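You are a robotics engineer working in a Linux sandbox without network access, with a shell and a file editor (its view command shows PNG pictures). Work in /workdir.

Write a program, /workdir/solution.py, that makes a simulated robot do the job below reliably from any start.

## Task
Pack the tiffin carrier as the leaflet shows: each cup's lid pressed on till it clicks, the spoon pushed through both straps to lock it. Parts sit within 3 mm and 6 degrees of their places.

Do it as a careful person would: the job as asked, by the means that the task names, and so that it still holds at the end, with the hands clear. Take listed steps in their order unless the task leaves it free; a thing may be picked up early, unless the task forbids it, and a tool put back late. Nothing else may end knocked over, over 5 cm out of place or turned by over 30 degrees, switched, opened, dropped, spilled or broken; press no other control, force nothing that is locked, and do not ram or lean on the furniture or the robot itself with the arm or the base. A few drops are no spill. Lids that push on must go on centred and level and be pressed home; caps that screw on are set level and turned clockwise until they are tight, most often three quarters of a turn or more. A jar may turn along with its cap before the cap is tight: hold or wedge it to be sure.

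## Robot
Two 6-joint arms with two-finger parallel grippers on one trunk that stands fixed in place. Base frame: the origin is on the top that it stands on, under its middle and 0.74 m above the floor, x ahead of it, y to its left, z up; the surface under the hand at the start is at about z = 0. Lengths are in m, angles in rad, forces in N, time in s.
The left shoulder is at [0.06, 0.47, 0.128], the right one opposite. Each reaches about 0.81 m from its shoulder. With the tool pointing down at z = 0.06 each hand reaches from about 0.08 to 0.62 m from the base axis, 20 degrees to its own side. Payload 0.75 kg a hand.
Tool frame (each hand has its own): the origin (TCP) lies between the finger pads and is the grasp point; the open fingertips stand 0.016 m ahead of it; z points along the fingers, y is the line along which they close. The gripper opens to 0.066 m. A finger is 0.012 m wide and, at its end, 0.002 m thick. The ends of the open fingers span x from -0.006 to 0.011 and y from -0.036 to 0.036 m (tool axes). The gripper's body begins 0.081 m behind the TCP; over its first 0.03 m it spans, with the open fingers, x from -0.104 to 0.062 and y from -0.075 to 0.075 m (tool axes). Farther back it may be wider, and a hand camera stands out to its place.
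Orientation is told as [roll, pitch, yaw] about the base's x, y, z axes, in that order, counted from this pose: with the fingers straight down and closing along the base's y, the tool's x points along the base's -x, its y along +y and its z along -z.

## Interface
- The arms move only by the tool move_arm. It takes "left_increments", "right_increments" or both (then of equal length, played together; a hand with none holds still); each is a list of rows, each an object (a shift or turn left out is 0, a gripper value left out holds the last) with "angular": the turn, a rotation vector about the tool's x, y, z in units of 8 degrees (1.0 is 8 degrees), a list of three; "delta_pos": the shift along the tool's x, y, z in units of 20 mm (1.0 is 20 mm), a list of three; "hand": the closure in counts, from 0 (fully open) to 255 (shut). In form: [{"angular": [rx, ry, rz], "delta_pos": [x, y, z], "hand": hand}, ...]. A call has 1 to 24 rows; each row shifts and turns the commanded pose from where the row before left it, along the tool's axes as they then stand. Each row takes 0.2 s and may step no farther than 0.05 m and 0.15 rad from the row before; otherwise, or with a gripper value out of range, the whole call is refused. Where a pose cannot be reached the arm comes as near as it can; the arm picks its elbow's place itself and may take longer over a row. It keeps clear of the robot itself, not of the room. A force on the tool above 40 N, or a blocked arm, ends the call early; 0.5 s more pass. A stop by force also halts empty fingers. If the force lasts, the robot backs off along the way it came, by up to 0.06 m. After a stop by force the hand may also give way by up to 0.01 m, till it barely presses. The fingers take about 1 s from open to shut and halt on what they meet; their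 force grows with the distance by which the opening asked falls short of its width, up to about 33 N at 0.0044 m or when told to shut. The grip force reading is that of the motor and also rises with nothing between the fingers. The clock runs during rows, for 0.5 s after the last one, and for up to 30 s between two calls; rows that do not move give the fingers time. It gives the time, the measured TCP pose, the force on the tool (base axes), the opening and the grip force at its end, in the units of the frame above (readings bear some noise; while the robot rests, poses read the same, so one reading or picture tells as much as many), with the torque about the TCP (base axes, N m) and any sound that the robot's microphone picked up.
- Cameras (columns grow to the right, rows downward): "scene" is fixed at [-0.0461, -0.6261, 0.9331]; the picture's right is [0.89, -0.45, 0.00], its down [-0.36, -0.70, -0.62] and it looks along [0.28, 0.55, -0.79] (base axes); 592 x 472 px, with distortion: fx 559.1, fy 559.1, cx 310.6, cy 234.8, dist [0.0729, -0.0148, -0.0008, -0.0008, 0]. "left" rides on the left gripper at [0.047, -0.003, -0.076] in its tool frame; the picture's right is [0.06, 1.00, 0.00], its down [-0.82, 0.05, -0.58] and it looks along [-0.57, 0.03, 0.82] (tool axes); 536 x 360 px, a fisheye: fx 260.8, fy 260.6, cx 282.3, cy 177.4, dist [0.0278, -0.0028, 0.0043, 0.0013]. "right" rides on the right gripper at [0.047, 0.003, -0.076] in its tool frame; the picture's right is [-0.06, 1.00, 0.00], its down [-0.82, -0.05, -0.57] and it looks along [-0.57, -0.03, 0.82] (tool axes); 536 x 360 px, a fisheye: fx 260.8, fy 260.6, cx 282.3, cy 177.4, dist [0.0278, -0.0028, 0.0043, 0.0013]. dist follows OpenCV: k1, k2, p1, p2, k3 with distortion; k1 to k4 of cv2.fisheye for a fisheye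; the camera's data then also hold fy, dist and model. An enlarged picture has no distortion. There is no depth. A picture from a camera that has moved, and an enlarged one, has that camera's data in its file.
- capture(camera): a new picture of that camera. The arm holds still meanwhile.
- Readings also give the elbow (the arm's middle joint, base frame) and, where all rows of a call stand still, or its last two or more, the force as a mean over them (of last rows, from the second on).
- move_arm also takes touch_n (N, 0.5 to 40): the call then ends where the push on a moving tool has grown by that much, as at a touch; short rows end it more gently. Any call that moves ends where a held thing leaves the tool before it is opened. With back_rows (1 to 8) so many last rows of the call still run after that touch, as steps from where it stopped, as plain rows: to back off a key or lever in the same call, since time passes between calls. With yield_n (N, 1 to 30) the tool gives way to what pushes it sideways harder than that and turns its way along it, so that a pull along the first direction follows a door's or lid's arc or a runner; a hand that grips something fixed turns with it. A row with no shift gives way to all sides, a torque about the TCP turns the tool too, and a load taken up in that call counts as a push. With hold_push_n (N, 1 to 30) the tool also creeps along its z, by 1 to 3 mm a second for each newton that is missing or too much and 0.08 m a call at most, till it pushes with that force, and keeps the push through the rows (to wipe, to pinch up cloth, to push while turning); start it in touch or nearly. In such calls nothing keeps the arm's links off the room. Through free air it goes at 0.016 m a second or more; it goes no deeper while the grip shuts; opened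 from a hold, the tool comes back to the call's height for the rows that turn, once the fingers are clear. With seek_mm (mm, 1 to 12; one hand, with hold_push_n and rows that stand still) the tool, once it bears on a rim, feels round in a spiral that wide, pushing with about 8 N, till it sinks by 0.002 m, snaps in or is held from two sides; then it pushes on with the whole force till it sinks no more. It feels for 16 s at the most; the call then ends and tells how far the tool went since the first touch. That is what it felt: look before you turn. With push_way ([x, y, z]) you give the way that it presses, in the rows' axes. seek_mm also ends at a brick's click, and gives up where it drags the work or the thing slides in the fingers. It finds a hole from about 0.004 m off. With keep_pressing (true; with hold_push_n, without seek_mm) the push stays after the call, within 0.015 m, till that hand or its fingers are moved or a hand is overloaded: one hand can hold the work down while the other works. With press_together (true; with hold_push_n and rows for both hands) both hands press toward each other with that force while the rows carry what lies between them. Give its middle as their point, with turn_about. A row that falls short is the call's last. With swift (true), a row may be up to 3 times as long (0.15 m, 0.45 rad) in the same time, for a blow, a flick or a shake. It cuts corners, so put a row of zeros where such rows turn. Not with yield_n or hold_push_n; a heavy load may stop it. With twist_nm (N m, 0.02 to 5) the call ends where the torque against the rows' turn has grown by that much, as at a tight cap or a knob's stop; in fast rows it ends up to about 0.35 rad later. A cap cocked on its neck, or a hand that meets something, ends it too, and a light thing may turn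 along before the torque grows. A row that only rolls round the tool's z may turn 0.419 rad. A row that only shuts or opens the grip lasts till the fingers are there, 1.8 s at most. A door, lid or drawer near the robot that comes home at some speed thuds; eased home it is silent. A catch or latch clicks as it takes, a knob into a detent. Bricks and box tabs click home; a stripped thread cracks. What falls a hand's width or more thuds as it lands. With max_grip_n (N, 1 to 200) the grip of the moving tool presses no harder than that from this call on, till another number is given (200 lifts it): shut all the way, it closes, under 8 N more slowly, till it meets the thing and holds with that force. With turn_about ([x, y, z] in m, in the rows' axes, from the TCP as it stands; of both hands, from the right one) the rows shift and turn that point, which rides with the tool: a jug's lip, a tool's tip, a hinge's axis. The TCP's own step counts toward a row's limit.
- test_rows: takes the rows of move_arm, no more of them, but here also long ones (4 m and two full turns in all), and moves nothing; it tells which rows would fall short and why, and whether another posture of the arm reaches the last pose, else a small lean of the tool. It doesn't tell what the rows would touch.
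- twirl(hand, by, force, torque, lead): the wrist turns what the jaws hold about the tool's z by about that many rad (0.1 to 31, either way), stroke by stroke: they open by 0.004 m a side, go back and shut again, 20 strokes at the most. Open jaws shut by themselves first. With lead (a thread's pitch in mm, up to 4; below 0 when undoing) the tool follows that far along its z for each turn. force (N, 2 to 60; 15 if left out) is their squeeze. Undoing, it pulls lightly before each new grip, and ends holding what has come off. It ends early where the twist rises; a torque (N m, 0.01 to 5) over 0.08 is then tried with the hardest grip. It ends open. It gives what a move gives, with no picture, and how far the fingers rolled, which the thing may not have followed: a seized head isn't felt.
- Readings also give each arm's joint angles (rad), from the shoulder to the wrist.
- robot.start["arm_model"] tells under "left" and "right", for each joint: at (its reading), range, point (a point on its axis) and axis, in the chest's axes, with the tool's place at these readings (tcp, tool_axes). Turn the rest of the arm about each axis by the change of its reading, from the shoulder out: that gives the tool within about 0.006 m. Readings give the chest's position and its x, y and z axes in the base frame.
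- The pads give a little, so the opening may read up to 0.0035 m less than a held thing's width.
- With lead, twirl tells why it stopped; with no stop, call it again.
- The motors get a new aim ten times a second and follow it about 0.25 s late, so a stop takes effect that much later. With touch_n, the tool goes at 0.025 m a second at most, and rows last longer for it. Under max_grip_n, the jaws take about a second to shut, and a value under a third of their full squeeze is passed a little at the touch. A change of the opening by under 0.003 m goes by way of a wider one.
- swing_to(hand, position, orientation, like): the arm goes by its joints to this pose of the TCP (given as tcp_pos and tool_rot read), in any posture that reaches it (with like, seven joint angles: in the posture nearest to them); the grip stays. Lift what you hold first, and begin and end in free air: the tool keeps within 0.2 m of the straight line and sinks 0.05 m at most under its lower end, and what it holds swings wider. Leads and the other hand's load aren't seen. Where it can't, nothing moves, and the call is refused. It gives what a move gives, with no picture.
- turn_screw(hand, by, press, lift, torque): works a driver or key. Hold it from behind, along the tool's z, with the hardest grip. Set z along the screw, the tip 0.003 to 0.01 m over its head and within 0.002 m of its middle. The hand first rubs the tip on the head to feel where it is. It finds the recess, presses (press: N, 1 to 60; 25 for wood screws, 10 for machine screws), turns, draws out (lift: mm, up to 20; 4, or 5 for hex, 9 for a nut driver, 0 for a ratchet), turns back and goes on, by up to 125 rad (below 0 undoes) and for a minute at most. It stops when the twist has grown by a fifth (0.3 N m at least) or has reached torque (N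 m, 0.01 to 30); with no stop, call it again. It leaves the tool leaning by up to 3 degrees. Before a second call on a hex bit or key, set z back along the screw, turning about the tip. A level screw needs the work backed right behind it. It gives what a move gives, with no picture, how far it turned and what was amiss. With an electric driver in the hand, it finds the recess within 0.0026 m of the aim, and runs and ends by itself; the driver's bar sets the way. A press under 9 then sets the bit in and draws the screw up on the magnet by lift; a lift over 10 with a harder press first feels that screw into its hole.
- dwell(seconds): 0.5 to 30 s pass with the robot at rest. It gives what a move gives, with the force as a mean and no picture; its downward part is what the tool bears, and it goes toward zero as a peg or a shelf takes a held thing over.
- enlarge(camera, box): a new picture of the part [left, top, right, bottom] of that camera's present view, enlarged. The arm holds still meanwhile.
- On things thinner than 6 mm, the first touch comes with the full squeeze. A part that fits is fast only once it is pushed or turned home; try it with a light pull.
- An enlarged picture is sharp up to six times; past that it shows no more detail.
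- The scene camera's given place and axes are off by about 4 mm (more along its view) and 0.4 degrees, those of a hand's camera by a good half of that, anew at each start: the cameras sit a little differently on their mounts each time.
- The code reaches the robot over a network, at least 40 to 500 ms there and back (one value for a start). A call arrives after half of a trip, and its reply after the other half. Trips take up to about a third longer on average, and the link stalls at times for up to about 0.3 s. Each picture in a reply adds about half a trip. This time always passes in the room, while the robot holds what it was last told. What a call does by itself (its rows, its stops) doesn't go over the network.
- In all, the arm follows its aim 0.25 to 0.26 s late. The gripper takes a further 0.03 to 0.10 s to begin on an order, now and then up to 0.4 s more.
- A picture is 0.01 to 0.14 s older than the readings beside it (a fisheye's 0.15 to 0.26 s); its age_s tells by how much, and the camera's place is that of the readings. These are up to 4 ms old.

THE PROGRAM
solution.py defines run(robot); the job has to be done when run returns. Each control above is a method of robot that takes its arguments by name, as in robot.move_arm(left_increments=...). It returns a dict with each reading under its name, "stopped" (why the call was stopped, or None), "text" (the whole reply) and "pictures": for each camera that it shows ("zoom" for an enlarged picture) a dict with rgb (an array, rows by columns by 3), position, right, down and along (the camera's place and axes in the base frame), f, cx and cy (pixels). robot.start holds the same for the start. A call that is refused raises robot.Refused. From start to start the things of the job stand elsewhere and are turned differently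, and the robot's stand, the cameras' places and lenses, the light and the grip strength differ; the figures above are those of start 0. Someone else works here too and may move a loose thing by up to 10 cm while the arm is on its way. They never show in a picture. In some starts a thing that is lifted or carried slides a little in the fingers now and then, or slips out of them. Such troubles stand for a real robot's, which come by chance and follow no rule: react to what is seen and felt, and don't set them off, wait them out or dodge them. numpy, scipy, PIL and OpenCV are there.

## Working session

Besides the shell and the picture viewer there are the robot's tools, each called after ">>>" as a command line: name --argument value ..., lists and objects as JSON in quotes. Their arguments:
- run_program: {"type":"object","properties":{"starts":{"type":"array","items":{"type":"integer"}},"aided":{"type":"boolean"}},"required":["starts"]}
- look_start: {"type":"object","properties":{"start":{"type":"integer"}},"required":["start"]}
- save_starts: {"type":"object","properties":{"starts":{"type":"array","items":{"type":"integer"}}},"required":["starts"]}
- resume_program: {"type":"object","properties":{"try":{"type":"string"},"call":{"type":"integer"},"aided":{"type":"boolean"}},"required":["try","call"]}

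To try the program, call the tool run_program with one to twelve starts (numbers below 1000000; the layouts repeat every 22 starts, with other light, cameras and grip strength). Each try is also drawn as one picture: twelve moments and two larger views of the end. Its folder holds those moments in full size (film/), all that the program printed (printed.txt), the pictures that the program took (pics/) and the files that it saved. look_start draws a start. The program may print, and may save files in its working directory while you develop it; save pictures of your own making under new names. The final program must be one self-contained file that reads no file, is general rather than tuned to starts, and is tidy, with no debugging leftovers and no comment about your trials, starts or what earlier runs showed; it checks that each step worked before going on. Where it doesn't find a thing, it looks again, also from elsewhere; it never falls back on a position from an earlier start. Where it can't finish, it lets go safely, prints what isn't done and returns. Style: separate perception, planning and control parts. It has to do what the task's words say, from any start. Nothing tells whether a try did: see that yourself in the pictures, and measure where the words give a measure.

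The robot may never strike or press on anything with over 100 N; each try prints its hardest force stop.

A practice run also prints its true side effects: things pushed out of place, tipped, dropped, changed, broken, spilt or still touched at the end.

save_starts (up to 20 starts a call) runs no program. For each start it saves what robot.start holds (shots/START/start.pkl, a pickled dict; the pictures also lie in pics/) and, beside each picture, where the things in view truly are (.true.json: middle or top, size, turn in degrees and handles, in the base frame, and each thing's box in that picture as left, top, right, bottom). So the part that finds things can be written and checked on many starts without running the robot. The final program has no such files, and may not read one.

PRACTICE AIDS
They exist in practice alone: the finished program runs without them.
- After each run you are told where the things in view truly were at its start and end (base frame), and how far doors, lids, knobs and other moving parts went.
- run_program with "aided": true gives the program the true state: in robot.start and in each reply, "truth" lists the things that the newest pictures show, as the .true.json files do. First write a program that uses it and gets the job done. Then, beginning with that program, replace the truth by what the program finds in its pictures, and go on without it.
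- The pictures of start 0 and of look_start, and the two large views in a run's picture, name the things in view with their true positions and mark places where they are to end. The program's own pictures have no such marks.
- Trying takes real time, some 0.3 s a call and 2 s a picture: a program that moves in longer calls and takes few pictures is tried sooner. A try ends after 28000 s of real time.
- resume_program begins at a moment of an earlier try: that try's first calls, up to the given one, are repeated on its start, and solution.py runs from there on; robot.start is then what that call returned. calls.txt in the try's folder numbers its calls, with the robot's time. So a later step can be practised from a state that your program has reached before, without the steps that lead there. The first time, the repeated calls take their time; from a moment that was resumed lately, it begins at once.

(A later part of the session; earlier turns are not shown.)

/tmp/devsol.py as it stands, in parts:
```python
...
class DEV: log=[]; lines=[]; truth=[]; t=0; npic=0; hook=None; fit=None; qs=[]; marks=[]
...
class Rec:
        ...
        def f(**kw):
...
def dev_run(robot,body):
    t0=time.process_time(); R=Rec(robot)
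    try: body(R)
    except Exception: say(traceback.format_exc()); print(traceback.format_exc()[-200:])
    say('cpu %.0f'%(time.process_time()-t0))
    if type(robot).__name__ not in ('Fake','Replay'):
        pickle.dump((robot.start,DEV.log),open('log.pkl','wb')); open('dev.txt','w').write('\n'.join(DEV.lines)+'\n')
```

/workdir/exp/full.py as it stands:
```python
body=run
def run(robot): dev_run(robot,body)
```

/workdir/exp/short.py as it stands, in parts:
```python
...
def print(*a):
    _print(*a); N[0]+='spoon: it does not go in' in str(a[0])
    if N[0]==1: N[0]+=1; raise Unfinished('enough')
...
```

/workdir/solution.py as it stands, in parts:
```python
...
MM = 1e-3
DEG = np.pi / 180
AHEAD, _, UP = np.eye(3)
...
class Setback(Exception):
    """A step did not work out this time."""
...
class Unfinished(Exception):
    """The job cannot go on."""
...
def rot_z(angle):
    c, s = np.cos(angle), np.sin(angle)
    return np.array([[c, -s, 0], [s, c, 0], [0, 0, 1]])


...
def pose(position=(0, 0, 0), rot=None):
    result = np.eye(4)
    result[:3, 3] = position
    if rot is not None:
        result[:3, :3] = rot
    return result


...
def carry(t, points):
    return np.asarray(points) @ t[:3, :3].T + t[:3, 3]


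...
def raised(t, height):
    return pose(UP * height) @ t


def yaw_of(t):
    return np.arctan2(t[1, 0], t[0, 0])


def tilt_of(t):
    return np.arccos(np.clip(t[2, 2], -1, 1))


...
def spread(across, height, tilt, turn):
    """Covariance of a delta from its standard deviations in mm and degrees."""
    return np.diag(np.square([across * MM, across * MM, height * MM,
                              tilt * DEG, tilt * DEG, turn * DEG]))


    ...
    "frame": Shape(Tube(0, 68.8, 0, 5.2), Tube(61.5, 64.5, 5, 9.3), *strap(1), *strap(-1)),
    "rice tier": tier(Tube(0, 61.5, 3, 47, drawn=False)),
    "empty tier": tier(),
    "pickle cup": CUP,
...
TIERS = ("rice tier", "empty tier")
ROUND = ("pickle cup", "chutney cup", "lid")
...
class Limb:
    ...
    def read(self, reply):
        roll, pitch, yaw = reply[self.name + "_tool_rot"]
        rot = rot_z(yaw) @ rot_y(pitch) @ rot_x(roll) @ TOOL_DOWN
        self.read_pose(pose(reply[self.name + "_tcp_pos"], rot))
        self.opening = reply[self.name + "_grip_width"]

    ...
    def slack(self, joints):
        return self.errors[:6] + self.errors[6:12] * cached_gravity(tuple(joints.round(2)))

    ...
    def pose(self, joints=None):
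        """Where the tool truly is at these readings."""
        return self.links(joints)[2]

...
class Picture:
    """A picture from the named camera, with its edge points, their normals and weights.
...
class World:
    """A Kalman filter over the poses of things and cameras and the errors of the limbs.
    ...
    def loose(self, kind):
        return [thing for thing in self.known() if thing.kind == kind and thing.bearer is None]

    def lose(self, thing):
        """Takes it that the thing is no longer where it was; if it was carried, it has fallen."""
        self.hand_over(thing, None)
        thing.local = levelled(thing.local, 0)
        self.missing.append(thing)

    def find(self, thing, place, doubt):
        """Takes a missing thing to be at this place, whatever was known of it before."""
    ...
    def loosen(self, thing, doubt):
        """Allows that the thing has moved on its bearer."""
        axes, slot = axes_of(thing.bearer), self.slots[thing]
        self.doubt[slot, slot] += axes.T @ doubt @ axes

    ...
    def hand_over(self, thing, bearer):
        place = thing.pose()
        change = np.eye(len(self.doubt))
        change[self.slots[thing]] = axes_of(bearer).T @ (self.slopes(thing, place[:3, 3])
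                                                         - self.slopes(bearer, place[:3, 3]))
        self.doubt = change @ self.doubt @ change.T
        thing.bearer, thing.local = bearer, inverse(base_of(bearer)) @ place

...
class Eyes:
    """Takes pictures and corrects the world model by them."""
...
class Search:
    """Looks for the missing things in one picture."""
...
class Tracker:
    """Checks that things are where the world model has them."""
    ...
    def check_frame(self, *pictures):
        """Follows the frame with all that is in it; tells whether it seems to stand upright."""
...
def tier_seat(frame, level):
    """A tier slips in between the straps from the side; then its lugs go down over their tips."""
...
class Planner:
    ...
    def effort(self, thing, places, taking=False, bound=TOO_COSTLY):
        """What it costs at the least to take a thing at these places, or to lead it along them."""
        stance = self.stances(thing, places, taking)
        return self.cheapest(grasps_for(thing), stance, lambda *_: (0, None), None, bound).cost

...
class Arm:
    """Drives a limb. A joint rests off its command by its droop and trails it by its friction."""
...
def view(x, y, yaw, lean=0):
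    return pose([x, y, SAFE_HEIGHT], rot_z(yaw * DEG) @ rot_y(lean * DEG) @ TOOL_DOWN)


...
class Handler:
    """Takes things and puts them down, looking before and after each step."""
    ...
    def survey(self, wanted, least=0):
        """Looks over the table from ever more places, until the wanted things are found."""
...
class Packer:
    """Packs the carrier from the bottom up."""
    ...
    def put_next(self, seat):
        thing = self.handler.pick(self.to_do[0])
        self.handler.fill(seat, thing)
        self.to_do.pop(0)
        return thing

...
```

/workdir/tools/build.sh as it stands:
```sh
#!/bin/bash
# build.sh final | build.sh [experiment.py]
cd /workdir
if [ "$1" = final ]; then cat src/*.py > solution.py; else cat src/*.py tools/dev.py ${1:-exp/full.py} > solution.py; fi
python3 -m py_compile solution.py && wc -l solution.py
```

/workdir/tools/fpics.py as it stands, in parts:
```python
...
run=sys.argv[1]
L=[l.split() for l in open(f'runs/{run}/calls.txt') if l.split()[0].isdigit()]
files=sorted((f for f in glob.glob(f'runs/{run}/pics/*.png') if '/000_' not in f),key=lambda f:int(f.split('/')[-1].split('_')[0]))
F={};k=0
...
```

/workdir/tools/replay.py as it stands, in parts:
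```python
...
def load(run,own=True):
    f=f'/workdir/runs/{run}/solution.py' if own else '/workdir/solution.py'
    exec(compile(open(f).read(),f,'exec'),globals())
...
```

View /tmp/a.png

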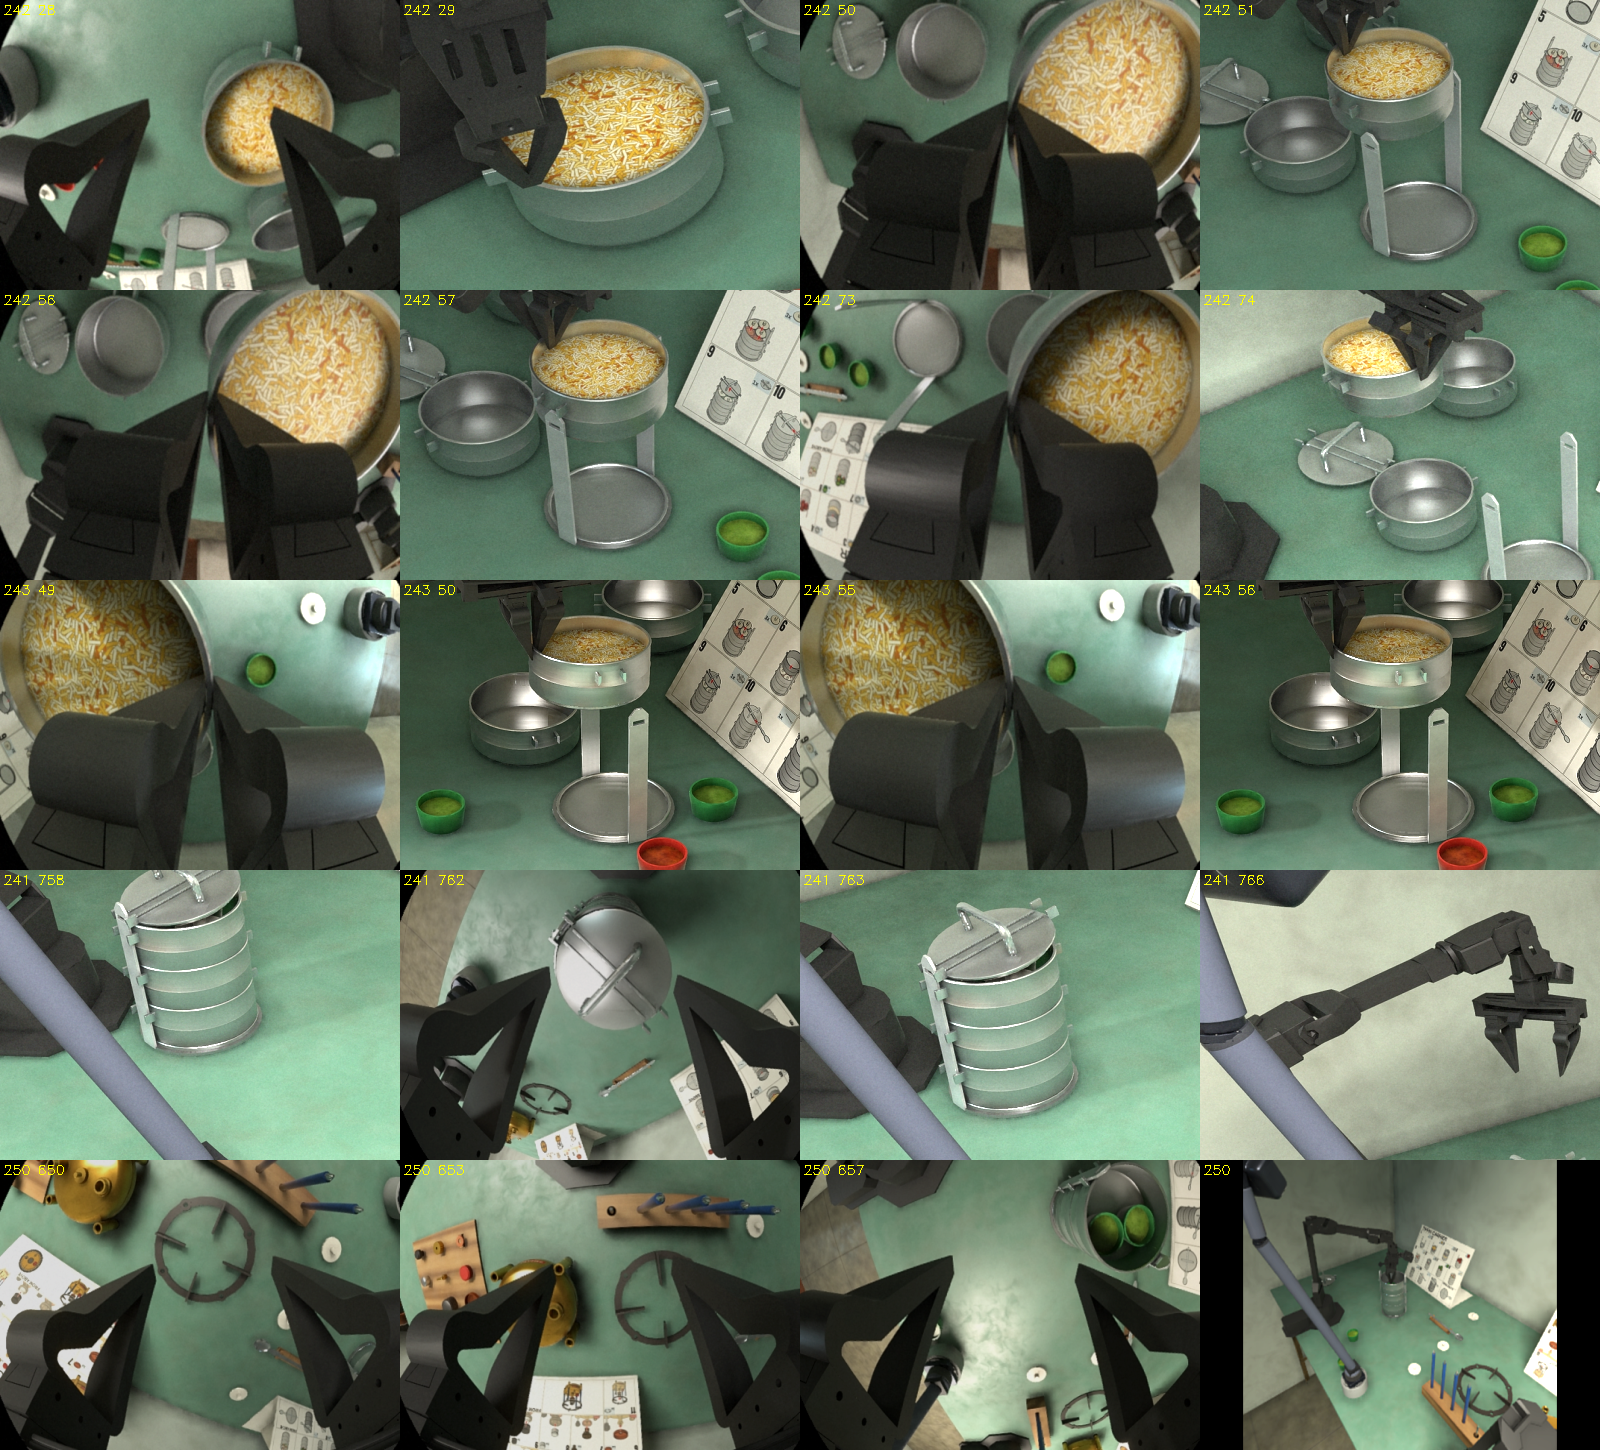

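```bash
cd /workdir; export OMP_NUM_THREADS=1 OPENBLAS_NUM_THREADS=1; rm -rf /tmp/src_041; cp -r src /tmp/src_041; python3 - <<'E'
import sys; sys.path.insert(0,'tools'); from sub import sub
sub('50','''        if lost and best.score <= 0 and place[2, 3] == 0 and kind in (*ROUND, *TIERS, "cover"):''','''        if lost and best.score <= 0 and (kind in (*TIERS, "cover") or kind in ROUND and place[2, 3] == 0):''')
sub('80','''("left", view(0.36, 0.25, -20)), ("left", view(0.25, 0.45, 115, 10))]''','''("left", view(0.10, 0.20, -80)), ("left", view(0.36, 0.25, -20)),
         ("left", view(0.25, 0.45, 115, 10))]''')
sub('40','''        A short arc fits any rim, so a glimpse of a round thing gets no slack.''','''        A short arc fits any rim, so a glimpse of a round thing gets no slack, and one of the frame little.''')
sub('40','''            slacks = ()
''','''            slacks = ()
        elif thing.kind == "frame" and share < 0.4:
            slacks = slacks[:2]
''')
sub('80','''                setbacks += 1
''','''                setbacks += 1
                if setbacks == 2 and thing.bearer is self.limb:
                    self.tracker.doubt_frame()
''')
sub('55','''    def neighbours(self, thing, seat):''','''    def doubt_frame(self):
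        """The empty frame is easily mistaken; if the first tier will not go in, it is looked for afresh."""
        if self.frame not in self.world.missing and all(t.bearer is not self.frame for t in self.world.things):
            self.world.lose(self.frame)

    def neighbours(self, thing, seat):''')
E
cat > exp/last.py <<'E'
class Enough(BaseException): pass
_call=Arm.call
def call(s,*a,**k):
    if len(DEV.log)>125: raise Unfinished('enough')
    return _call(s,*a,**k)
Arm.call=call
def body(robot):
    h=Handler(robot); p=Packer(h); w=h.world
    try:
        h.survey(list(w.missing),least=2); print('missing',[t.kind for t in w.missing],len(DEV.log))
        if p.frame.pose()[1,3]>0.2:
            c=min(w.loose('chutney cup'),key=lambda t:t.pose()[0,3]); print(c.pose()[:2,3],h.planner.effort(c,[c.pose()],True)); return
        n=[0]; lead=Handler.lead_in
        def fail(s,*a):
            n[0]+=1
            if n[0]<=2: raise Setback('forced')
            return lead(s,*a)
        Handler.lead_in=fail
        p.put_next(tier_seat(p.frame,0)); print('tier in',len(DEV.log))
    except (Setback,Unfinished) as e: print('NOT',e)
def run(robot):
    dev_run(robot,body); raise RuntimeError('end of experiment')
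E
bash tools/build.sh final; cp solution.py /tmp/sol_043.py; awk 'length>116' solution.py | wc -l; bash tools/build.sh exp/last.py
cat > /tmp/c.py <<'E'
exec(open('/tmp/sol_043.py').read())
import json,glob,pickle
run='041_start241'
L=[l.split() for l in open(f'runs/{run}/calls.txt') if l.split()[0].isdigit()]
files=sorted((f for f in glob.glob(f'runs/{run}/pics/*.png') if '/000_' not in f),key=lambda f:int(f.split('/')[-1].split('_')[0]))
F=dict(zip([int(l[0]) for l in L if l[-1] in('capture','enlarge')],files))
class R: start=pickle.load(open('shots/21/start.pkl','rb'))
for n in 762,763:
    d=json.load(open(F[n][:-4]+'.json')); d['rgb']=cv2.imread(F[n])[...,::-1].copy(); p=Picture(d,'scene')
    w=World(R.start); e=Eyes(R,w); T=Tracker(e); cam=w.cameras['scene']; cam.local=p.read_pose
    if n==762: w.loosen(cam,spread(8,8,2,2))
    w.limbs={}; w.fixtures=lambda: []
    B=pose([.18,.315,0],rot_z(3*DEG)); w.find(T.frame,B,spread(1,.1,.05,1))
    for k,kind in enumerate(['rice tier','empty tier','empty tier','cover']):
        t=next(m for m in w.missing if m.kind==kind); w.find(t,raised(B,(5+56*k)*MM),spread(1,.1,.05,1)); w.hand_over(t,T.frame)
    w.missing=[]; w.lose(t)
    with suppress(Setback): T.check_frame(p)
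    Search(e,p).run(.173); print(n,not w.missing,carry(t.pose(),UP*.025),tilt_of(t.pose())/DEG,yaw_of(t.pose())/DEG,flush=True)
E
(timeout 200 python3 /tmp/c.py > /tmp/oc 2>&1 &)
```

```text
2409 solution.py
0
2516 solution.py
```

>>> run_program --starts '[242,250]' --aided true

```text
start 242: the program crashed; ended at 115 s after 96 calls; force stops 0; side effects: none; picture: runs/042_start242/film.png
truly, at the start (base frame, m): tiffin frame middle [0.367, 0.162, 0.102], turned -167.0 degrees; rice tier middle [0.141, 0.313, 0.031], turned -17.0 degrees; empty tier middle [0.326, 0.339, 0.031], turned -1.0 degrees; pickle cup middle [0.153, 0.007, 0.016], turned 91.0 degrees; pickle cup middle [0.082, -0.138, 0.016], turned -6.0 degrees; pickle cup middle [0.146, 0.118, 0.016], turned 99.0 degrees; empty tier middle [0.541, 0.535, 0.031], turned -83.0 degrees; chutney cup middle [0.437, 0.024, 0.016], turned -26.0 degrees; chutney cup middle [0.344, -0.158, 0.016], turned 4.0 degrees; chutney cup middle [0.408, -0.066, 0.016], turned -105.0 degrees; tiffin cover middle [0.317, 0.519, 0.025], turned -70.0 degrees; locking spoon middle [0.5, -0.152, 0.013], turned -90.0 degrees; cup lid middle [0.101, -0.257, 0.01], turned -63.0 degrees; cup lid middle [0.19, -0.112, 0.01], turned 3.0 degrees; cup lid middle [0.6, -0.248, 0.01], turned 70.0 degrees; cup lid middle [0.238, 0.009, 0.01], turned -177.0 degrees
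truly, at the end (base frame, m): tiffin frame middle [0.368, 0.161, 0.102], turned -170.0 degrees; rice tier middle [0.37, 0.161, 0.036], turned -170.0 degrees; empty tier middle [0.326, 0.339, 0.031], turned -1.0 degrees; pickle cup middle [0.153, 0.007, 0.016], turned 91.0 degrees; pickle cup middle [0.082, -0.138, 0.016], turned -6.0 degrees; pickle cup middle [0.146, 0.118, 0.016], turned 99.0 degrees; empty tier middle [0.541, 0.535, 0.031], turned -83.0 degrees; chutney cup middle [0.437, 0.024, 0.016], turned -26.0 degrees; chutney cup middle [0.344, -0.158, 0.016], turned 4.0 degrees; chutney cup middle [0.408, -0.066, 0.016], turned -105.0 degrees; tiffin cover middle [0.317, 0.519, 0.025], turned -70.0 degrees; locking spoon middle [0.5, -0.152, 0.013], turned -90.0 degrees; cup lid middle [0.101, -0.257, 0.01], turned -63.0 degrees; cup lid middle [0.19, -0.112, 0.01], turned 3.0 degrees; cup lid middle [0.6, -0.248, 0.01], turned 70.0 degrees; cup lid middle [0.238, 0.009, 0.01], turned -177.0 degrees
missing [] 21
rice tier: forced
rice tier: forced
tier in 96
Traceback (most recent call last):
  File "solution.py", line 2516, in run
    dev_run(robot,body); raise RuntimeError('end of experiment')
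                         ^^^^^^^^^^^^^^^^^^^^^^^^^^^^^^^^^^^^^^^
RuntimeError: end of experiment

start 250: the program crashed; ended at 52 s after 40 calls; force stops 0; side effects: none; picture: runs/042_start250/film.png
truly, at the start (base frame, m): tiffin frame middle [0.383, 0.27, 0.102], turned -53.0 degrees; rice tier middle [0.256, 0.53, 0.031], turned 52.0 degrees; empty tier middle [0.441, 0.478, 0.031], turned -97.0 degrees; pickle cup middle [0.162, 0.343, 0.016], turned -113.0 degrees; pickle cup middle [0.528, 0.171, 0.016], turned -102.0 degrees; pickle cup middle [0.361, 0.086, 0.016], turned -174.0 degrees; empty tier middle [0.545, 0.723, 0.031], turned 79.0 degrees; chutney cup middle [0.009, 0.109, 0.016], turned 2.0 degrees; chutney cup middle [0.11, 0.227, 0.016], turned 6.0 degrees; chutney cup middle [0.56, 0.269, 0.016], turned -72.0 degrees; tiffin cover middle [0.192, 0.768, 0.025], turned -17.0 degrees; locking spoon middle [0.5, -0.002, 0.013], turned -90.0 degrees; cup lid middle [0.327, -0.05, 0.01], turned -68.0 degrees; cup lid middle [0.414, -0.081, 0.01], turned -20.0 degrees; cup lid middle [0.567, 0.016, 0.01], turned -90.0 degrees; cup lid middle [0.231, -0.092, 0.01], turned 144.0 degrees
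truly, at the end (base frame, m): tiffin frame middle [0.383, 0.27, 0.102], turned -53.0 degrees; rice tier middle [0.256, 0.53, 0.031], turned 52.0 degrees; empty tier middle [0.441, 0.478, 0.031], turned -97.0 degrees; pickle cup middle [0.162, 0.343, 0.016], turned -113.0 degrees; pickle cup middle [0.528, 0.171, 0.016], turned -102.0 degrees; pickle cup middle [0.361, 0.086, 0.016], turned -174.0 degrees; empty tier middle [0.545, 0.723, 0.031], turned 79.0 degrees; chutney cup middle [0.009, 0.109, 0.016], turned 2.0 degrees; chutney cup middle [0.11, 0.227, 0.016], turned 6.0 degrees; chutney cup middle [0.56, 0.269, 0.016], turned -72.0 degrees; tiffin cover middle [0.192, 0.768, 0.025], turned -17.0 degrees; locking spoon middle [0.5, -0.002, 0.013], turned -90.0 degrees; cup lid middle [0.327, -0.05, 0.01], turned -68.0 degrees; cup lid middle [0.414, -0.081, 0.01], turned -20.0 degrees; cup lid middle [0.567, 0.016, 0.01], turned -90.0 degrees; cup lid middle [0.231, -0.092, 0.01], turned 144.0 degrees
missing [] 40
[0.  0.1] 0.21043494577879898
Traceback (most recent call last):
  File "solution.py", line 2516, in run
    dev_run(robot,body); raise RuntimeError('end of experiment')
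                         ^^^^^^^^^^^^^^^^^^^^^^^^^^^^^^^^^^^^^^^
RuntimeError: end of experiment
```

```bash
cd /workdir; cp /tmp/sol_043.py solution.py; cat /tmp/oc; grep "see frame\|SETBACK\|AT " runs/042_start242/dev.txt | cut -c1-150 | head -40
```

```text
762 True [0.18093407 0.31746481 0.20768832] 11.340172220742422 2.6832395127293323
763 False [0.18  0.315 0.025] 0.0 3.0
 40    68 ** SETBACK forced
 45    72 ** SETBACK forced
 54    76    see frame True n 67 501 q l34/l57/l57/s79/s79 sur 22 1 [-0.2 -0.1 -0. ] [-0. -0.  0.] err [ 6.9 -4.9 -0.3] yaw -0.1 tilt 0.0/0
 54    76   AT rice tier True [ -0.2  27.1 239.1] [ 0.8  0.4 -0.1] 
 57    79    see frame True n 525 q s79/s78 sur 1 [-0.1 -0.1  0. ] [-0. -0.  0.] err [ 6.7 -5.  -0.3] yaw -0.1 tilt 0.0/0
 57    79   AT rice tier True [  0.9  28.1 206.8] [ 0.2 -0.2 -0.2] 
 60    82    see frame True n 555 q s77/s76 sur 1 [-0.1 -0.1  0. ] [-0. -0.  0.] err [ 6.6 -5.1 -0.3] yaw -0.1 tilt 0.0/0
 60    82   AT rice tier True [ -0.1  27.2 178. ] [-0.1  0.  -0. ] 
 63    85    see frame True n 102 532 q l53/l54/l52/s75/s75 sur 3 1 [ 0.1  0.  -0. ] [-0. -0.  0.] err [ 6.7 -5.1 -0.3] yaw -0.0 tilt 0.0/0
 63    85   AT rice tier True [ -1.    0.5 172. ] [ 0.1  0.2 -0. ] 
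 66    87    see frame True n 102 537 q l42/l47/l49/s75/s75 sur 48 1 [-0.1 -0.1 -0. ] [-0. -0.  0.] err [ 6.6 -5.1 -0.3] yaw -0.0 tilt 0.0/0
 66    87   AT rice tier True [ -0.6  -0.  162.4] [ 0.   0.2 -0.1] 
 69    89    see frame True n 111 540 q l47/l51/l52/s76/s75 sur 36 1 [-0.1 -0.1 -0. ] [-0. -0.  0.] err [ 6.6 -5.2 -0.3] yaw -0.0 tilt 0.0/0
 69    89   AT rice tier True [  0.6  -0.7 152.2] [-0.2 -0.4 -0.2] 
 72    92    see frame True n 111 887 q l53/l58/l59/s77/s78 sur 42 1 [-0.1 -0.1 -0. ] [-0. -0. -0.] err [ 6.5 -5.2 -0.3] yaw -0.0 tilt 0.0/0
 72    92   AT rice tier True [  0.6   0.4 128.7] [ 0.1  0.1 -0.2] 
 75    95    see frame True n 193 802 q l60/l74/s73/s73 sur 34 1 [-0.7 -1.9  0.1] [-0.1  0.  -0. ] err [ 5.8 -6.9 -0.2] yaw -0.1 tilt 0.1/0
 75    95   AT rice tier True [ 0.7  2.8 71.3] [ 0.3 -0.1 -0.2] 
 79   100    see frame True n 815 q s74/s69 sur 1 [ 0.3 -0.   0. ] [-0.   0.   0.1] err [ 5.1 -6.  -0.2] yaw 0.0 tilt 0.1/0
 79   100   AT rice tier True [0.2 0.2 5.4] [ 0.  -0.1 -0.4] 
 82   102    see frame True n 797 q s77/s77 sur 0 [0.1 0.  0. ] [-0. -0.  0.] err [ 5.2 -6.1 -0.2] yaw 0.0 tilt 0.1/0
 82   102   AT rice tier True [ 1.4  1.5 -0.7] [ 0.8 -0.7  2.6] 
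 85   104    see frame True n 807 q s55/s75 sur 9 [ 0.3 -0.   0. ] [-0.  -0.  -0.6] err [ 5.5 -6.1 -0.2] yaw 0.5 tilt 0.1/0
 85   104   AT rice tier True [ 2.4 -0.3  7.1] [-0.6  0.3  0.9] 
 89   108    see frame True n 797 q s56/s76 sur 20 [1.  0.3 0. ] [-0.  -0.  -1.7] err [ 6.5 -4.7 -0.2] yaw -0.2 tilt 0.2/0
 89   108   AT rice tier True [ 0.3 -0.4  0.8] [-0.2 -0.1  1.6] 
 96   115    see frame True n 430 1029 q l54/l55/l66/s72/s76 sur 9 8 [ 0.5  0.6 -0.9] [-0.  -0.2 -1.4] err [ 6.4 -5.  -1. ] yaw -0.6 tilt 0.3/0
 96   115   AT rice tier True [0.1 0.1 0.2] [ 1.5 -1.1  0.3] 
```

```bash
cd /workdir; cmp solution.py /tmp/sol_043.py && grep -c "pickle\.\|DEV\|truth\|open(" solution.py
```

```text
0
```

>>> run_program --starts '[284,285,286,287,288,289,294,297]'

```text
start 284: the program ran to its end; ended at 1386 s after 1073 calls; force stops 0; side effects: none; picture: runs/043_start284/film.png
truly, at the start (base frame, m): tiffin frame middle [0.28, 0.153, 0.102], turned 3.0 degrees; rice tier middle [0.094, 0.282, 0.031], turned 165.0 degrees; empty tier middle [0.472, 0.217, 0.031], turned 11.0 degrees; pickle cup middle [0.234, 0.015, 0.016], turned 13.0 degrees; pickle cup middle [0.32, -0.03, 0.016], turned -103.0 degrees; pickle cup middle [0.143, 0.068, 0.016], turned 23.0 degrees; empty tier middle [0.492, 0.488, 0.031], turned -36.0 degrees; chutney cup middle [0.425, 0.007, 0.016], turned 87.0 degrees; chutney cup middle [0.385, -0.262, 0.016], turned 4.0 degrees; chutney cup middle [0.545, 0.026, 0.016], turned 80.0 degrees; tiffin cover middle [0.287, 0.476, 0.025], turned 70.0 degrees; locking spoon middle [0.502, -0.178, 0.013], turned -85.0 degrees; cup lid middle [0.654, -0.122, 0.01], turned -165.0 degrees; cup lid middle [0.313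, -0.108, 0.01], turned -90.0 degrees; cup lid middle [0.399, -0.172, 0.01], turned 63.0 degrees; cup lid middle [0.191, -0.116, 0.01], turned 56.0 degrees
truly, at the end (base frame, m): tiffin frame middle [0.281, 0.152, 0.102], turned 5.0 degrees; rice tier middle [0.28, 0.152, 0.036], turned -175.0 degrees; empty tier middle [0.28, 0.152, 0.092], turned 5.0 degrees; empty tier middle [0.282, 0.153, 0.148], turned 5.0 degrees; tiffin cover middle [0.281, 0.153, 0.198], turned 5.0 degrees; locking spoon middle [0.252, 0.151, 0.182], turned -176.0 degrees; cooker tank middle [0.37, -0.74, 0.057], turned -90.0 degrees; priming dish middle [0.367, -0.937, 0.015], turned -90.0 degrees; parts board middle [0.33, -1.025, 0.008], turned -90.0 degrees
empty tier: its lugs are elsewhere than they seemed
chutney cup: it is not where it was
lid: it did not click

start 285: the program ran to its end; ended at 1238 s after 838 calls; force stops 0; side effects: none; picture: runs/043_start285/film.png
truly, at the start (base frame, m): tiffin frame middle [0.18, 0.315, 0.102], turned -177.0 degrees; rice tier middle [0.327, 0.548, 0.031], turned -108.0 degrees; empty tier middle [0.501, 0.441, 0.031], turned 94.0 degrees; pickle cup middle [0.341, 0.362, 0.016], turned 162.0 degrees; pickle cup middle [0.41, 0.107, 0.016], turned -135.0 degrees; pickle cup middle [0.33, 0.231, 0.016], turned -167.0 degrees; empty tier middle [0.569, 0.705, 0.031], turned 119.0 degrees; chutney cup middle [0.418, 0.017, 0.016], turned -3.0 degrees; chutney cup middle [0.212, 0.136, 0.016], turned 177.0 degrees; chutney cup middle [0.424, 0.258, 0.016], turned -145.0 degrees; tiffin cover middle [0.365, 0.779, 0.025], turned 28.0 degrees; locking spoon middle [0.5, 0.048, 0.013], turned -90.0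 degrees; cup lid middle [0.119, 0.057, 0.01], turned -178.0 degrees; cup lid middle [0.286, 0.044, 0.01], turned -125.0 degrees; cup lid middle [0.547, 0.232, 0.01], turned 157.0 degrees; cup lid middle [0.415, -0.079, 0.01], turned -160.0 degrees
truly, at the end (base frame, m): tiffin frame middle [0.18, 0.316, 0.102], turned -177.0 degrees; rice tier middle [0.181, 0.315, 0.036], turned -177.0 degrees; empty tier middle [0.181, 0.316, 0.092], turned -177.0 degrees; empty tier middle [0.18, 0.315, 0.148], turned -177.0 degrees; tiffin cover middle [0.18, 0.315, 0.198], turned 3.0 degrees; locking spoon middle [0.152, 0.314, 0.182], turned -178.0 degrees; parts board middle [0.33, -0.825, 0.008], turned -90.0 degrees; outer burner cap middle [0.367, -0.825, 0.023], turned -90.0 degrees
spoon: the arm stopped in row 9 (left hand): the held thing left the tool; the commanded pose is now the measured one
spoon: it has slipped out of the fingers

start 286: the program ran to its end; ended at 1417 s after 1093 calls; force stops 0; side effects: none; picture: runs/043_start286/film.png
truly, at the start (base frame, m): tiffin frame middle [0.367, 0.162, 0.102], turned -167.0 degrees; rice tier middle [0.141, 0.313, 0.031], turned -17.0 degrees; empty tier middle [0.326, 0.339, 0.031], turned -1.0 degrees; pickle cup middle [0.153, 0.007, 0.016], turned 91.0 degrees; pickle cup middle [0.082, -0.138, 0.016], turned -6.0 degrees; pickle cup middle [0.146, 0.118, 0.016], turned 99.0 degrees; empty tier middle [0.541, 0.535, 0.031], turned -83.0 degrees; chutney cup middle [0.437, 0.024, 0.016], turned -26.0 degrees; chutney cup middle [0.344, -0.158, 0.016], turned 4.0 degrees; chutney cup middle [0.408, -0.066, 0.016], turned -105.0 degrees; tiffin cover middle [0.317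, 0.519, 0.025], turned -70.0 degrees; locking spoon middle [0.5, -0.152, 0.013], turned -90.0 degrees; cup lid middle [0.101, -0.257, 0.01], turned -63.0 degrees; cup lid middle [0.19, -0.112, 0.01], turned 3.0 degrees; cup lid middle [0.6, -0.248, 0.01], turned 70.0 degrees; cup lid middle [0.238, 0.009, 0.01], turned -177.0 degrees
truly, at the end (base frame, m): tiffin frame middle [0.367, 0.164, 0.102], turned -167.0 degrees; rice tier middle [0.368, 0.164, 0.036], turned -167.0 degrees; empty tier middle [0.368, 0.164, 0.092], turned 13.0 degrees; empty tier middle [0.368, 0.163, 0.148], turned -167.0 degrees; tiffin cover middle [0.368, 0.164, 0.198], turned -167.0 degrees; locking spoon middle [0.339, 0.157, 0.182], turned -167.0 degrees; cooker tank middle [0.37, -0.74, 0.057], turned -90.0 degrees; priming dish middle [0.367, -0.937, 0.015], turned -90.0 degrees; parts board middle [0.33, -1.025, 0.008], turned -90.0 degrees; cooker leg middle [0.22, -0.525, 0.106], turned -99.0 degrees; outer burner cap middle [0.367, -1.025, 0.023], turned -90.0 degrees
rice tier: it is not where it was

start 287: the program ran to its end; ended at 1688 s after 1200 calls; force stops 0; side effects: none; picture: runs/043_start287/film.png
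truly, at the start (base frame, m): tiffin frame middle [0.363, 0.063, 0.102], turned -93.0 degrees; rice tier middle [0.089, 0.133, 0.031], turned 179.0 degrees; empty tier middle [0.383, 0.236, 0.031], turned -92.0 degrees; pickle cup middle [0.412, -0.071, 0.016], turned 112.0 degrees; pickle cup middle [0.271, -0.094, 0.016], turned -165.0 degrees; pickle cup middle [0.643, -0.293, 0.016], turned -34.0 degrees; empty tier middle [0.629, 0.401, 0.031], turned 155.0 degrees; chutney cup middle [0.23, 0.117, 0.016], turned 173.0 degrees; chutney cup middle [0.433, -0.172, 0.016], turned -175.0 degrees; chutney cup middle [0.516, 0.01, 0.016], turned 88.0 degrees; tiffin cover middle [0.164, 0.316, 0.025], turned 172.0 degrees; locking spoon middle [0.5, -0.253, 0.013], turned -90.0 degrees; cup lid middle [0.138, -0.23, 0.01], turned 130.0 degrees; cup lid middle [0.125, 0.011, 0.01], turned -156.0 degrees; cup lid middle [0.239, -0.248, 0.01], turned -88.0 degrees; cup lid middle [0.209, -0.374, 0.01], turned -105.0 degrees
truly, at the end (base frame, m): tiffin frame middle [0.363, 0.063, 0.102], turned -81.0 degrees; rice tier middle [0.364, 0.063, 0.036], turned -81.0 degrees; empty tier middle [0.364, 0.062, 0.092], turned 99.0 degrees; empty tier middle [0.364, 0.063, 0.148], turned 99.0 degrees; tiffin cover middle [0.363, 0.063, 0.198], turned 98.0 degrees; locking spoon middle [0.36, 0.092, 0.182], turned 98.0 degrees; pump plunger middle [0.215, -0.674, 0.046], turned -90.0 degrees; cooker tank middle [0.37, -0.84, 0.057], turned -90.0 degrees; cooker leg middle [0.218, -0.522, 0.106], turned -95.0 degrees
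chutney cup: the arm stopped in row 9 (right hand): the held thing left the tool; the commanded pose is now the measured one
chutney cup: it has slipped out of the fingers
spoon: the arm stopped in row 8 (right hand): the held thing left the tool; the commanded pose is now the measured one
spoon: it has slipped out of the fingers

start 288: the program ran to its end; ended at 1376 s after 1092 calls; force stops 0; side effects: none; picture: runs/043_start288/film.png
truly, at the start (base frame, m): tiffin frame middle [0.374, 0.15, 0.102], turned -99.0 degrees; rice tier middle [0.186, 0.136, 0.031], turned 177.0 degrees; empty tier middle [0.201, 0.314, 0.031], turned 90.0 degrees; pickle cup middle [0.147, -0.279, 0.016], turned -21.0 degrees; pickle cup middle [0.416, 0.302, 0.016], turned -134.0 degrees; pickle cup middle [0.385, -0.032, 0.016], turned -52.0 degrees; empty tier middle [0.624, 0.493, 0.031], turned 112.0 degrees; chutney cup middle [0.116, -0.029, 0.016], turned -91.0 degrees; chutney cup middle [0.089, -0.129, 0.016], turned -175.0 degrees; chutney cup middle [0.515, 0.157, 0.016], turned -12.0 degrees; tiffin cover middle [0.269, 0.534, 0.025], turned -74.0 degrees; locking spoon middle [0.51, -0.151, 0.013], turned -97.0 degrees; cup lid middle [0.177, -0.139, 0.01], turned -95.0 degrees; cup lid middle [0.256, -0.205, 0.01], turned -94.0 degrees; cup lid middle [0.339, -0.204, 0.01], turned -82.0 degrees; cup lid middle [0.283, 0.014, 0.01], turned -144.0 degrees
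truly, at the end (base frame, m): tiffin frame middle [0.376, 0.149, 0.102], turned -100.0 degrees; rice tier middle [0.377, 0.149, 0.036], turned 80.0 degrees; empty tier middle [0.376, 0.149, 0.092], turned -100.0 degrees; empty tier middle [0.376, 0.149, 0.148], turned 80.0 degrees; tiffin cover middle [0.376, 0.148, 0.198], turned -99.0 degrees; locking spoon middle [0.38, 0.178, 0.182], turned 80.0 degrees; priming dish middle [0.367, -0.937, 0.015], turned -90.0 degrees; cooker tank middle [0.37, -0.74, 0.057], turned -90.0 degrees; parts board middle [0.33, -1.025, 0.008], turned -90.0 degrees; cooker leg middle [0.22, -0.526, 0.106], turned -101.0 degrees; outer burner cap middle [0.367, -1.025, 0.023], turned -90.0 degrees; pump plunger middle [0.216, -0.574, 0.046], turned -90.0 degrees
pickle cup: the arm stopped in row 10 (left hand): the held thing left the tool; the commanded pose is now the measured one
pickle cup: it has slipped out of the fingers
lid: it is not where it was
cover: the arm stopped in row 1 (left hand): the held thing left the tool; the commanded pose is now the measured one
cover: it has slipped out of the fingers

start 289: the program ran to its end; ended at 1149 s after 923 calls; force stops 0; side effects: none; picture: runs/043_start289/film.png
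truly, at the start (base frame, m): tiffin frame middle [0.346, 0.289, 0.102], turned 69.0 degrees; rice tier middle [0.269, 0.53, 0.031], turned -72.0 degrees; empty tier middle [0.465, 0.478, 0.031], turned 8.0 degrees; pickle cup middle [0.178, 0.176, 0.016], turned 20.0 degrees; pickle cup middle [0.268, 0.15, 0.016], turned -91.0 degrees; pickle cup middle [0.491, 0.307, 0.016], turned -55.0 degrees; empty tier middle [0.549, 0.724, 0.031], turned 51.0 degrees; chutney cup middle [0.174, 0.274, 0.016], turned -29.0 degrees; chutney cup middle [0.294, 0.035, 0.016], turned 75.0 degrees; chutney cup middle [0.417, 0.134, 0.016], turned 115.0 degrees; tiffin cover middle [0.28, 0.726, 0.025], turned -156.0 degrees; locking spoon middle [0.541, 0.073, 0.013], turned -95.0 degrees; cup lid middle [0.243, -0.079, 0.01], turned 1.0 degrees; cup lid middle [0.447, 0.044, 0.01], turned 69.0 degrees; cup lid middle [0.465, -0.074, 0.01], turned -99.0 degrees; cup lid middle [0.07, 0.11, 0.01], turned -105.0 degrees
truly, at the end (base frame, m): tiffin frame middle [0.346, 0.289, 0.102], turned 69.0 degrees; rice tier middle [0.346, 0.29, 0.036], turned 70.0 degrees; empty tier middle [0.346, 0.29, 0.092], turned -111.0 degrees; empty tier middle [0.346, 0.289, 0.148], turned -111.0 degrees; tiffin cover middle [0.346, 0.29, 0.198], turned 70.0 degrees; locking spoon middle [0.356, 0.316, 0.182], turned 70.0 degrees; parts board middle [0.33, -0.875, 0.008], turned -90.0 degrees; outer burner cap middle [0.367, -0.875, 0.023], turned -90.0 degrees; priming dish middle [0.367, -0.787, 0.015], turned -90.0 degrees
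cover: the arm stopped in row 9 (left hand): the held thing left the tool; the commanded pose is now the measured one
cover: it has slipped out of the fingers

start 294: the program ran to its end; ended at 1372 s after 999 calls; force stops 0; side effects: none; picture: runs/043_start294/film.png
truly, at the start (base frame, m): tiffin frame middle [0.383, 0.27, 0.102], turned -53.0 degrees; rice tier middle [0.257, 0.53, 0.031], turned 52.0 degrees; empty tier middle [0.441, 0.478, 0.031], turned -97.0 degrees; pickle cup middle [0.162, 0.343, 0.016], turned -113.0 degrees; pickle cup middle [0.528, 0.171, 0.016], turned -102.0 degrees; pickle cup middle [0.361, 0.086, 0.016], turned -174.0 degrees; empty tier middle [0.545, 0.723, 0.031], turned 79.0 degrees; chutney cup middle [0.009, 0.109, 0.016], turned 2.0 degrees; chutney cup middle [0.11, 0.227, 0.016], turned 6.0 degrees; chutney cup middle [0.56, 0.269, 0.016], turned -72.0 degrees; tiffin cover middle [0.192, 0.768, 0.025], turned -17.0 degrees; locking spoon middle [0.5, -0.003, 0.013], turned -90.0 degrees; cup lid middle [0.327, -0.05, 0.01], turned -68.0 degrees; cup lid middle [0.414, -0.081, 0.01], turned -20.0 degrees; cup lid middle [0.567, 0.016, 0.01], turned -90.0 degrees; cup lid middle [0.231, -0.092, 0.01], turned 144.0 degrees
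truly, at the end (base frame, m): tiffin frame middle [0.385, 0.274, 0.102], turned -56.0 degrees; rice tier middle [0.386, 0.274, 0.036], turned -56.0 degrees; empty tier middle [0.386, 0.273, 0.092], turned 124.0 degrees; empty tier middle [0.385, 0.274, 0.148], turned 124.0 degrees; tiffin cover middle [0.386, 0.274, 0.198], turned -56.0 degrees; locking spoon middle [0.37, 0.298, 0.182], turned 124.0 degrees; parts board middle [0.33, -0.875, 0.008], turned -90.0 degrees; outer burner cap middle [0.367, -0.875, 0.023], turned -90.0 degrees; priming dish middle [0.367, -0.787, 0.015], turned -90.0 degrees
empty tier: its lugs are elsewhere than they seemed

start 297: the program ran to its end; ended at 1280 s after 974 calls; force stops 0; side effects: none; picture: runs/043_start297/film.png
truly, at the start (base frame, m): tiffin frame middle [0.429, 0.28, 0.102], turned 20.0 degrees; rice tier middle [0.258, 0.454, 0.031], turned 177.0 degrees; empty tier middle [0.431, 0.513, 0.031], turned -99.0 degrees; pickle cup middle [0.263, 0.308, 0.016], turned -65.0 degrees; pickle cup middle [0.242, 0.159, 0.016], turned -145.0 degrees; pickle cup middle [0.692, 0.025, 0.016], turned -35.0 degrees; empty tier middle [0.508, 0.746, 0.031], turned -145.0 degrees; chutney cup middle [0.248, 0.058, 0.016], turned -91.0 degrees; chutney cup middle [0.181, 0.304, 0.016], turned 95.0 degrees; chutney cup middle [0.103, 0.031, 0.016], turned -153.0 degrees; tiffin cover middle [0.317, 0.72, 0.025], turned 81.0 degrees; locking spoon middle [0.505, 0.0, 0.013], turned -92.0 degrees; cup lid middle [0.237, -0.025, 0.01], turned 180.0 degrees; cup lid middle [0.169, -0.108, 0.01], turned -60.0 degrees; cup lid middle [0.357, 0.101, 0.01], turned 79.0 degrees; cup lid middle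 [0.365, 0.015, 0.01], turned -9.0 degrees
truly, at the end (base frame, m): tiffin frame middle [0.43, 0.279, 0.102], turned 19.0 degrees; rice tier middle [0.431, 0.279, 0.036], turned -161.0 degrees; empty tier middle [0.431, 0.279, 0.092], turned -161.0 degrees; empty tier middle [0.43, 0.279, 0.148], turned 19.0 degrees; tiffin cover middle [0.43, 0.279, 0.198], turned 19.0 degrees; locking spoon middle [0.403, 0.27, 0.182], turned -161.0 degrees; parts board middle [0.33, -0.875, 0.008], turned -90.0 degrees; outer burner cap middle [0.367, -0.875, 0.023], turned -90.0 degrees; priming dish middle [0.367, -0.787, 0.015], turned -90.0 degrees
```

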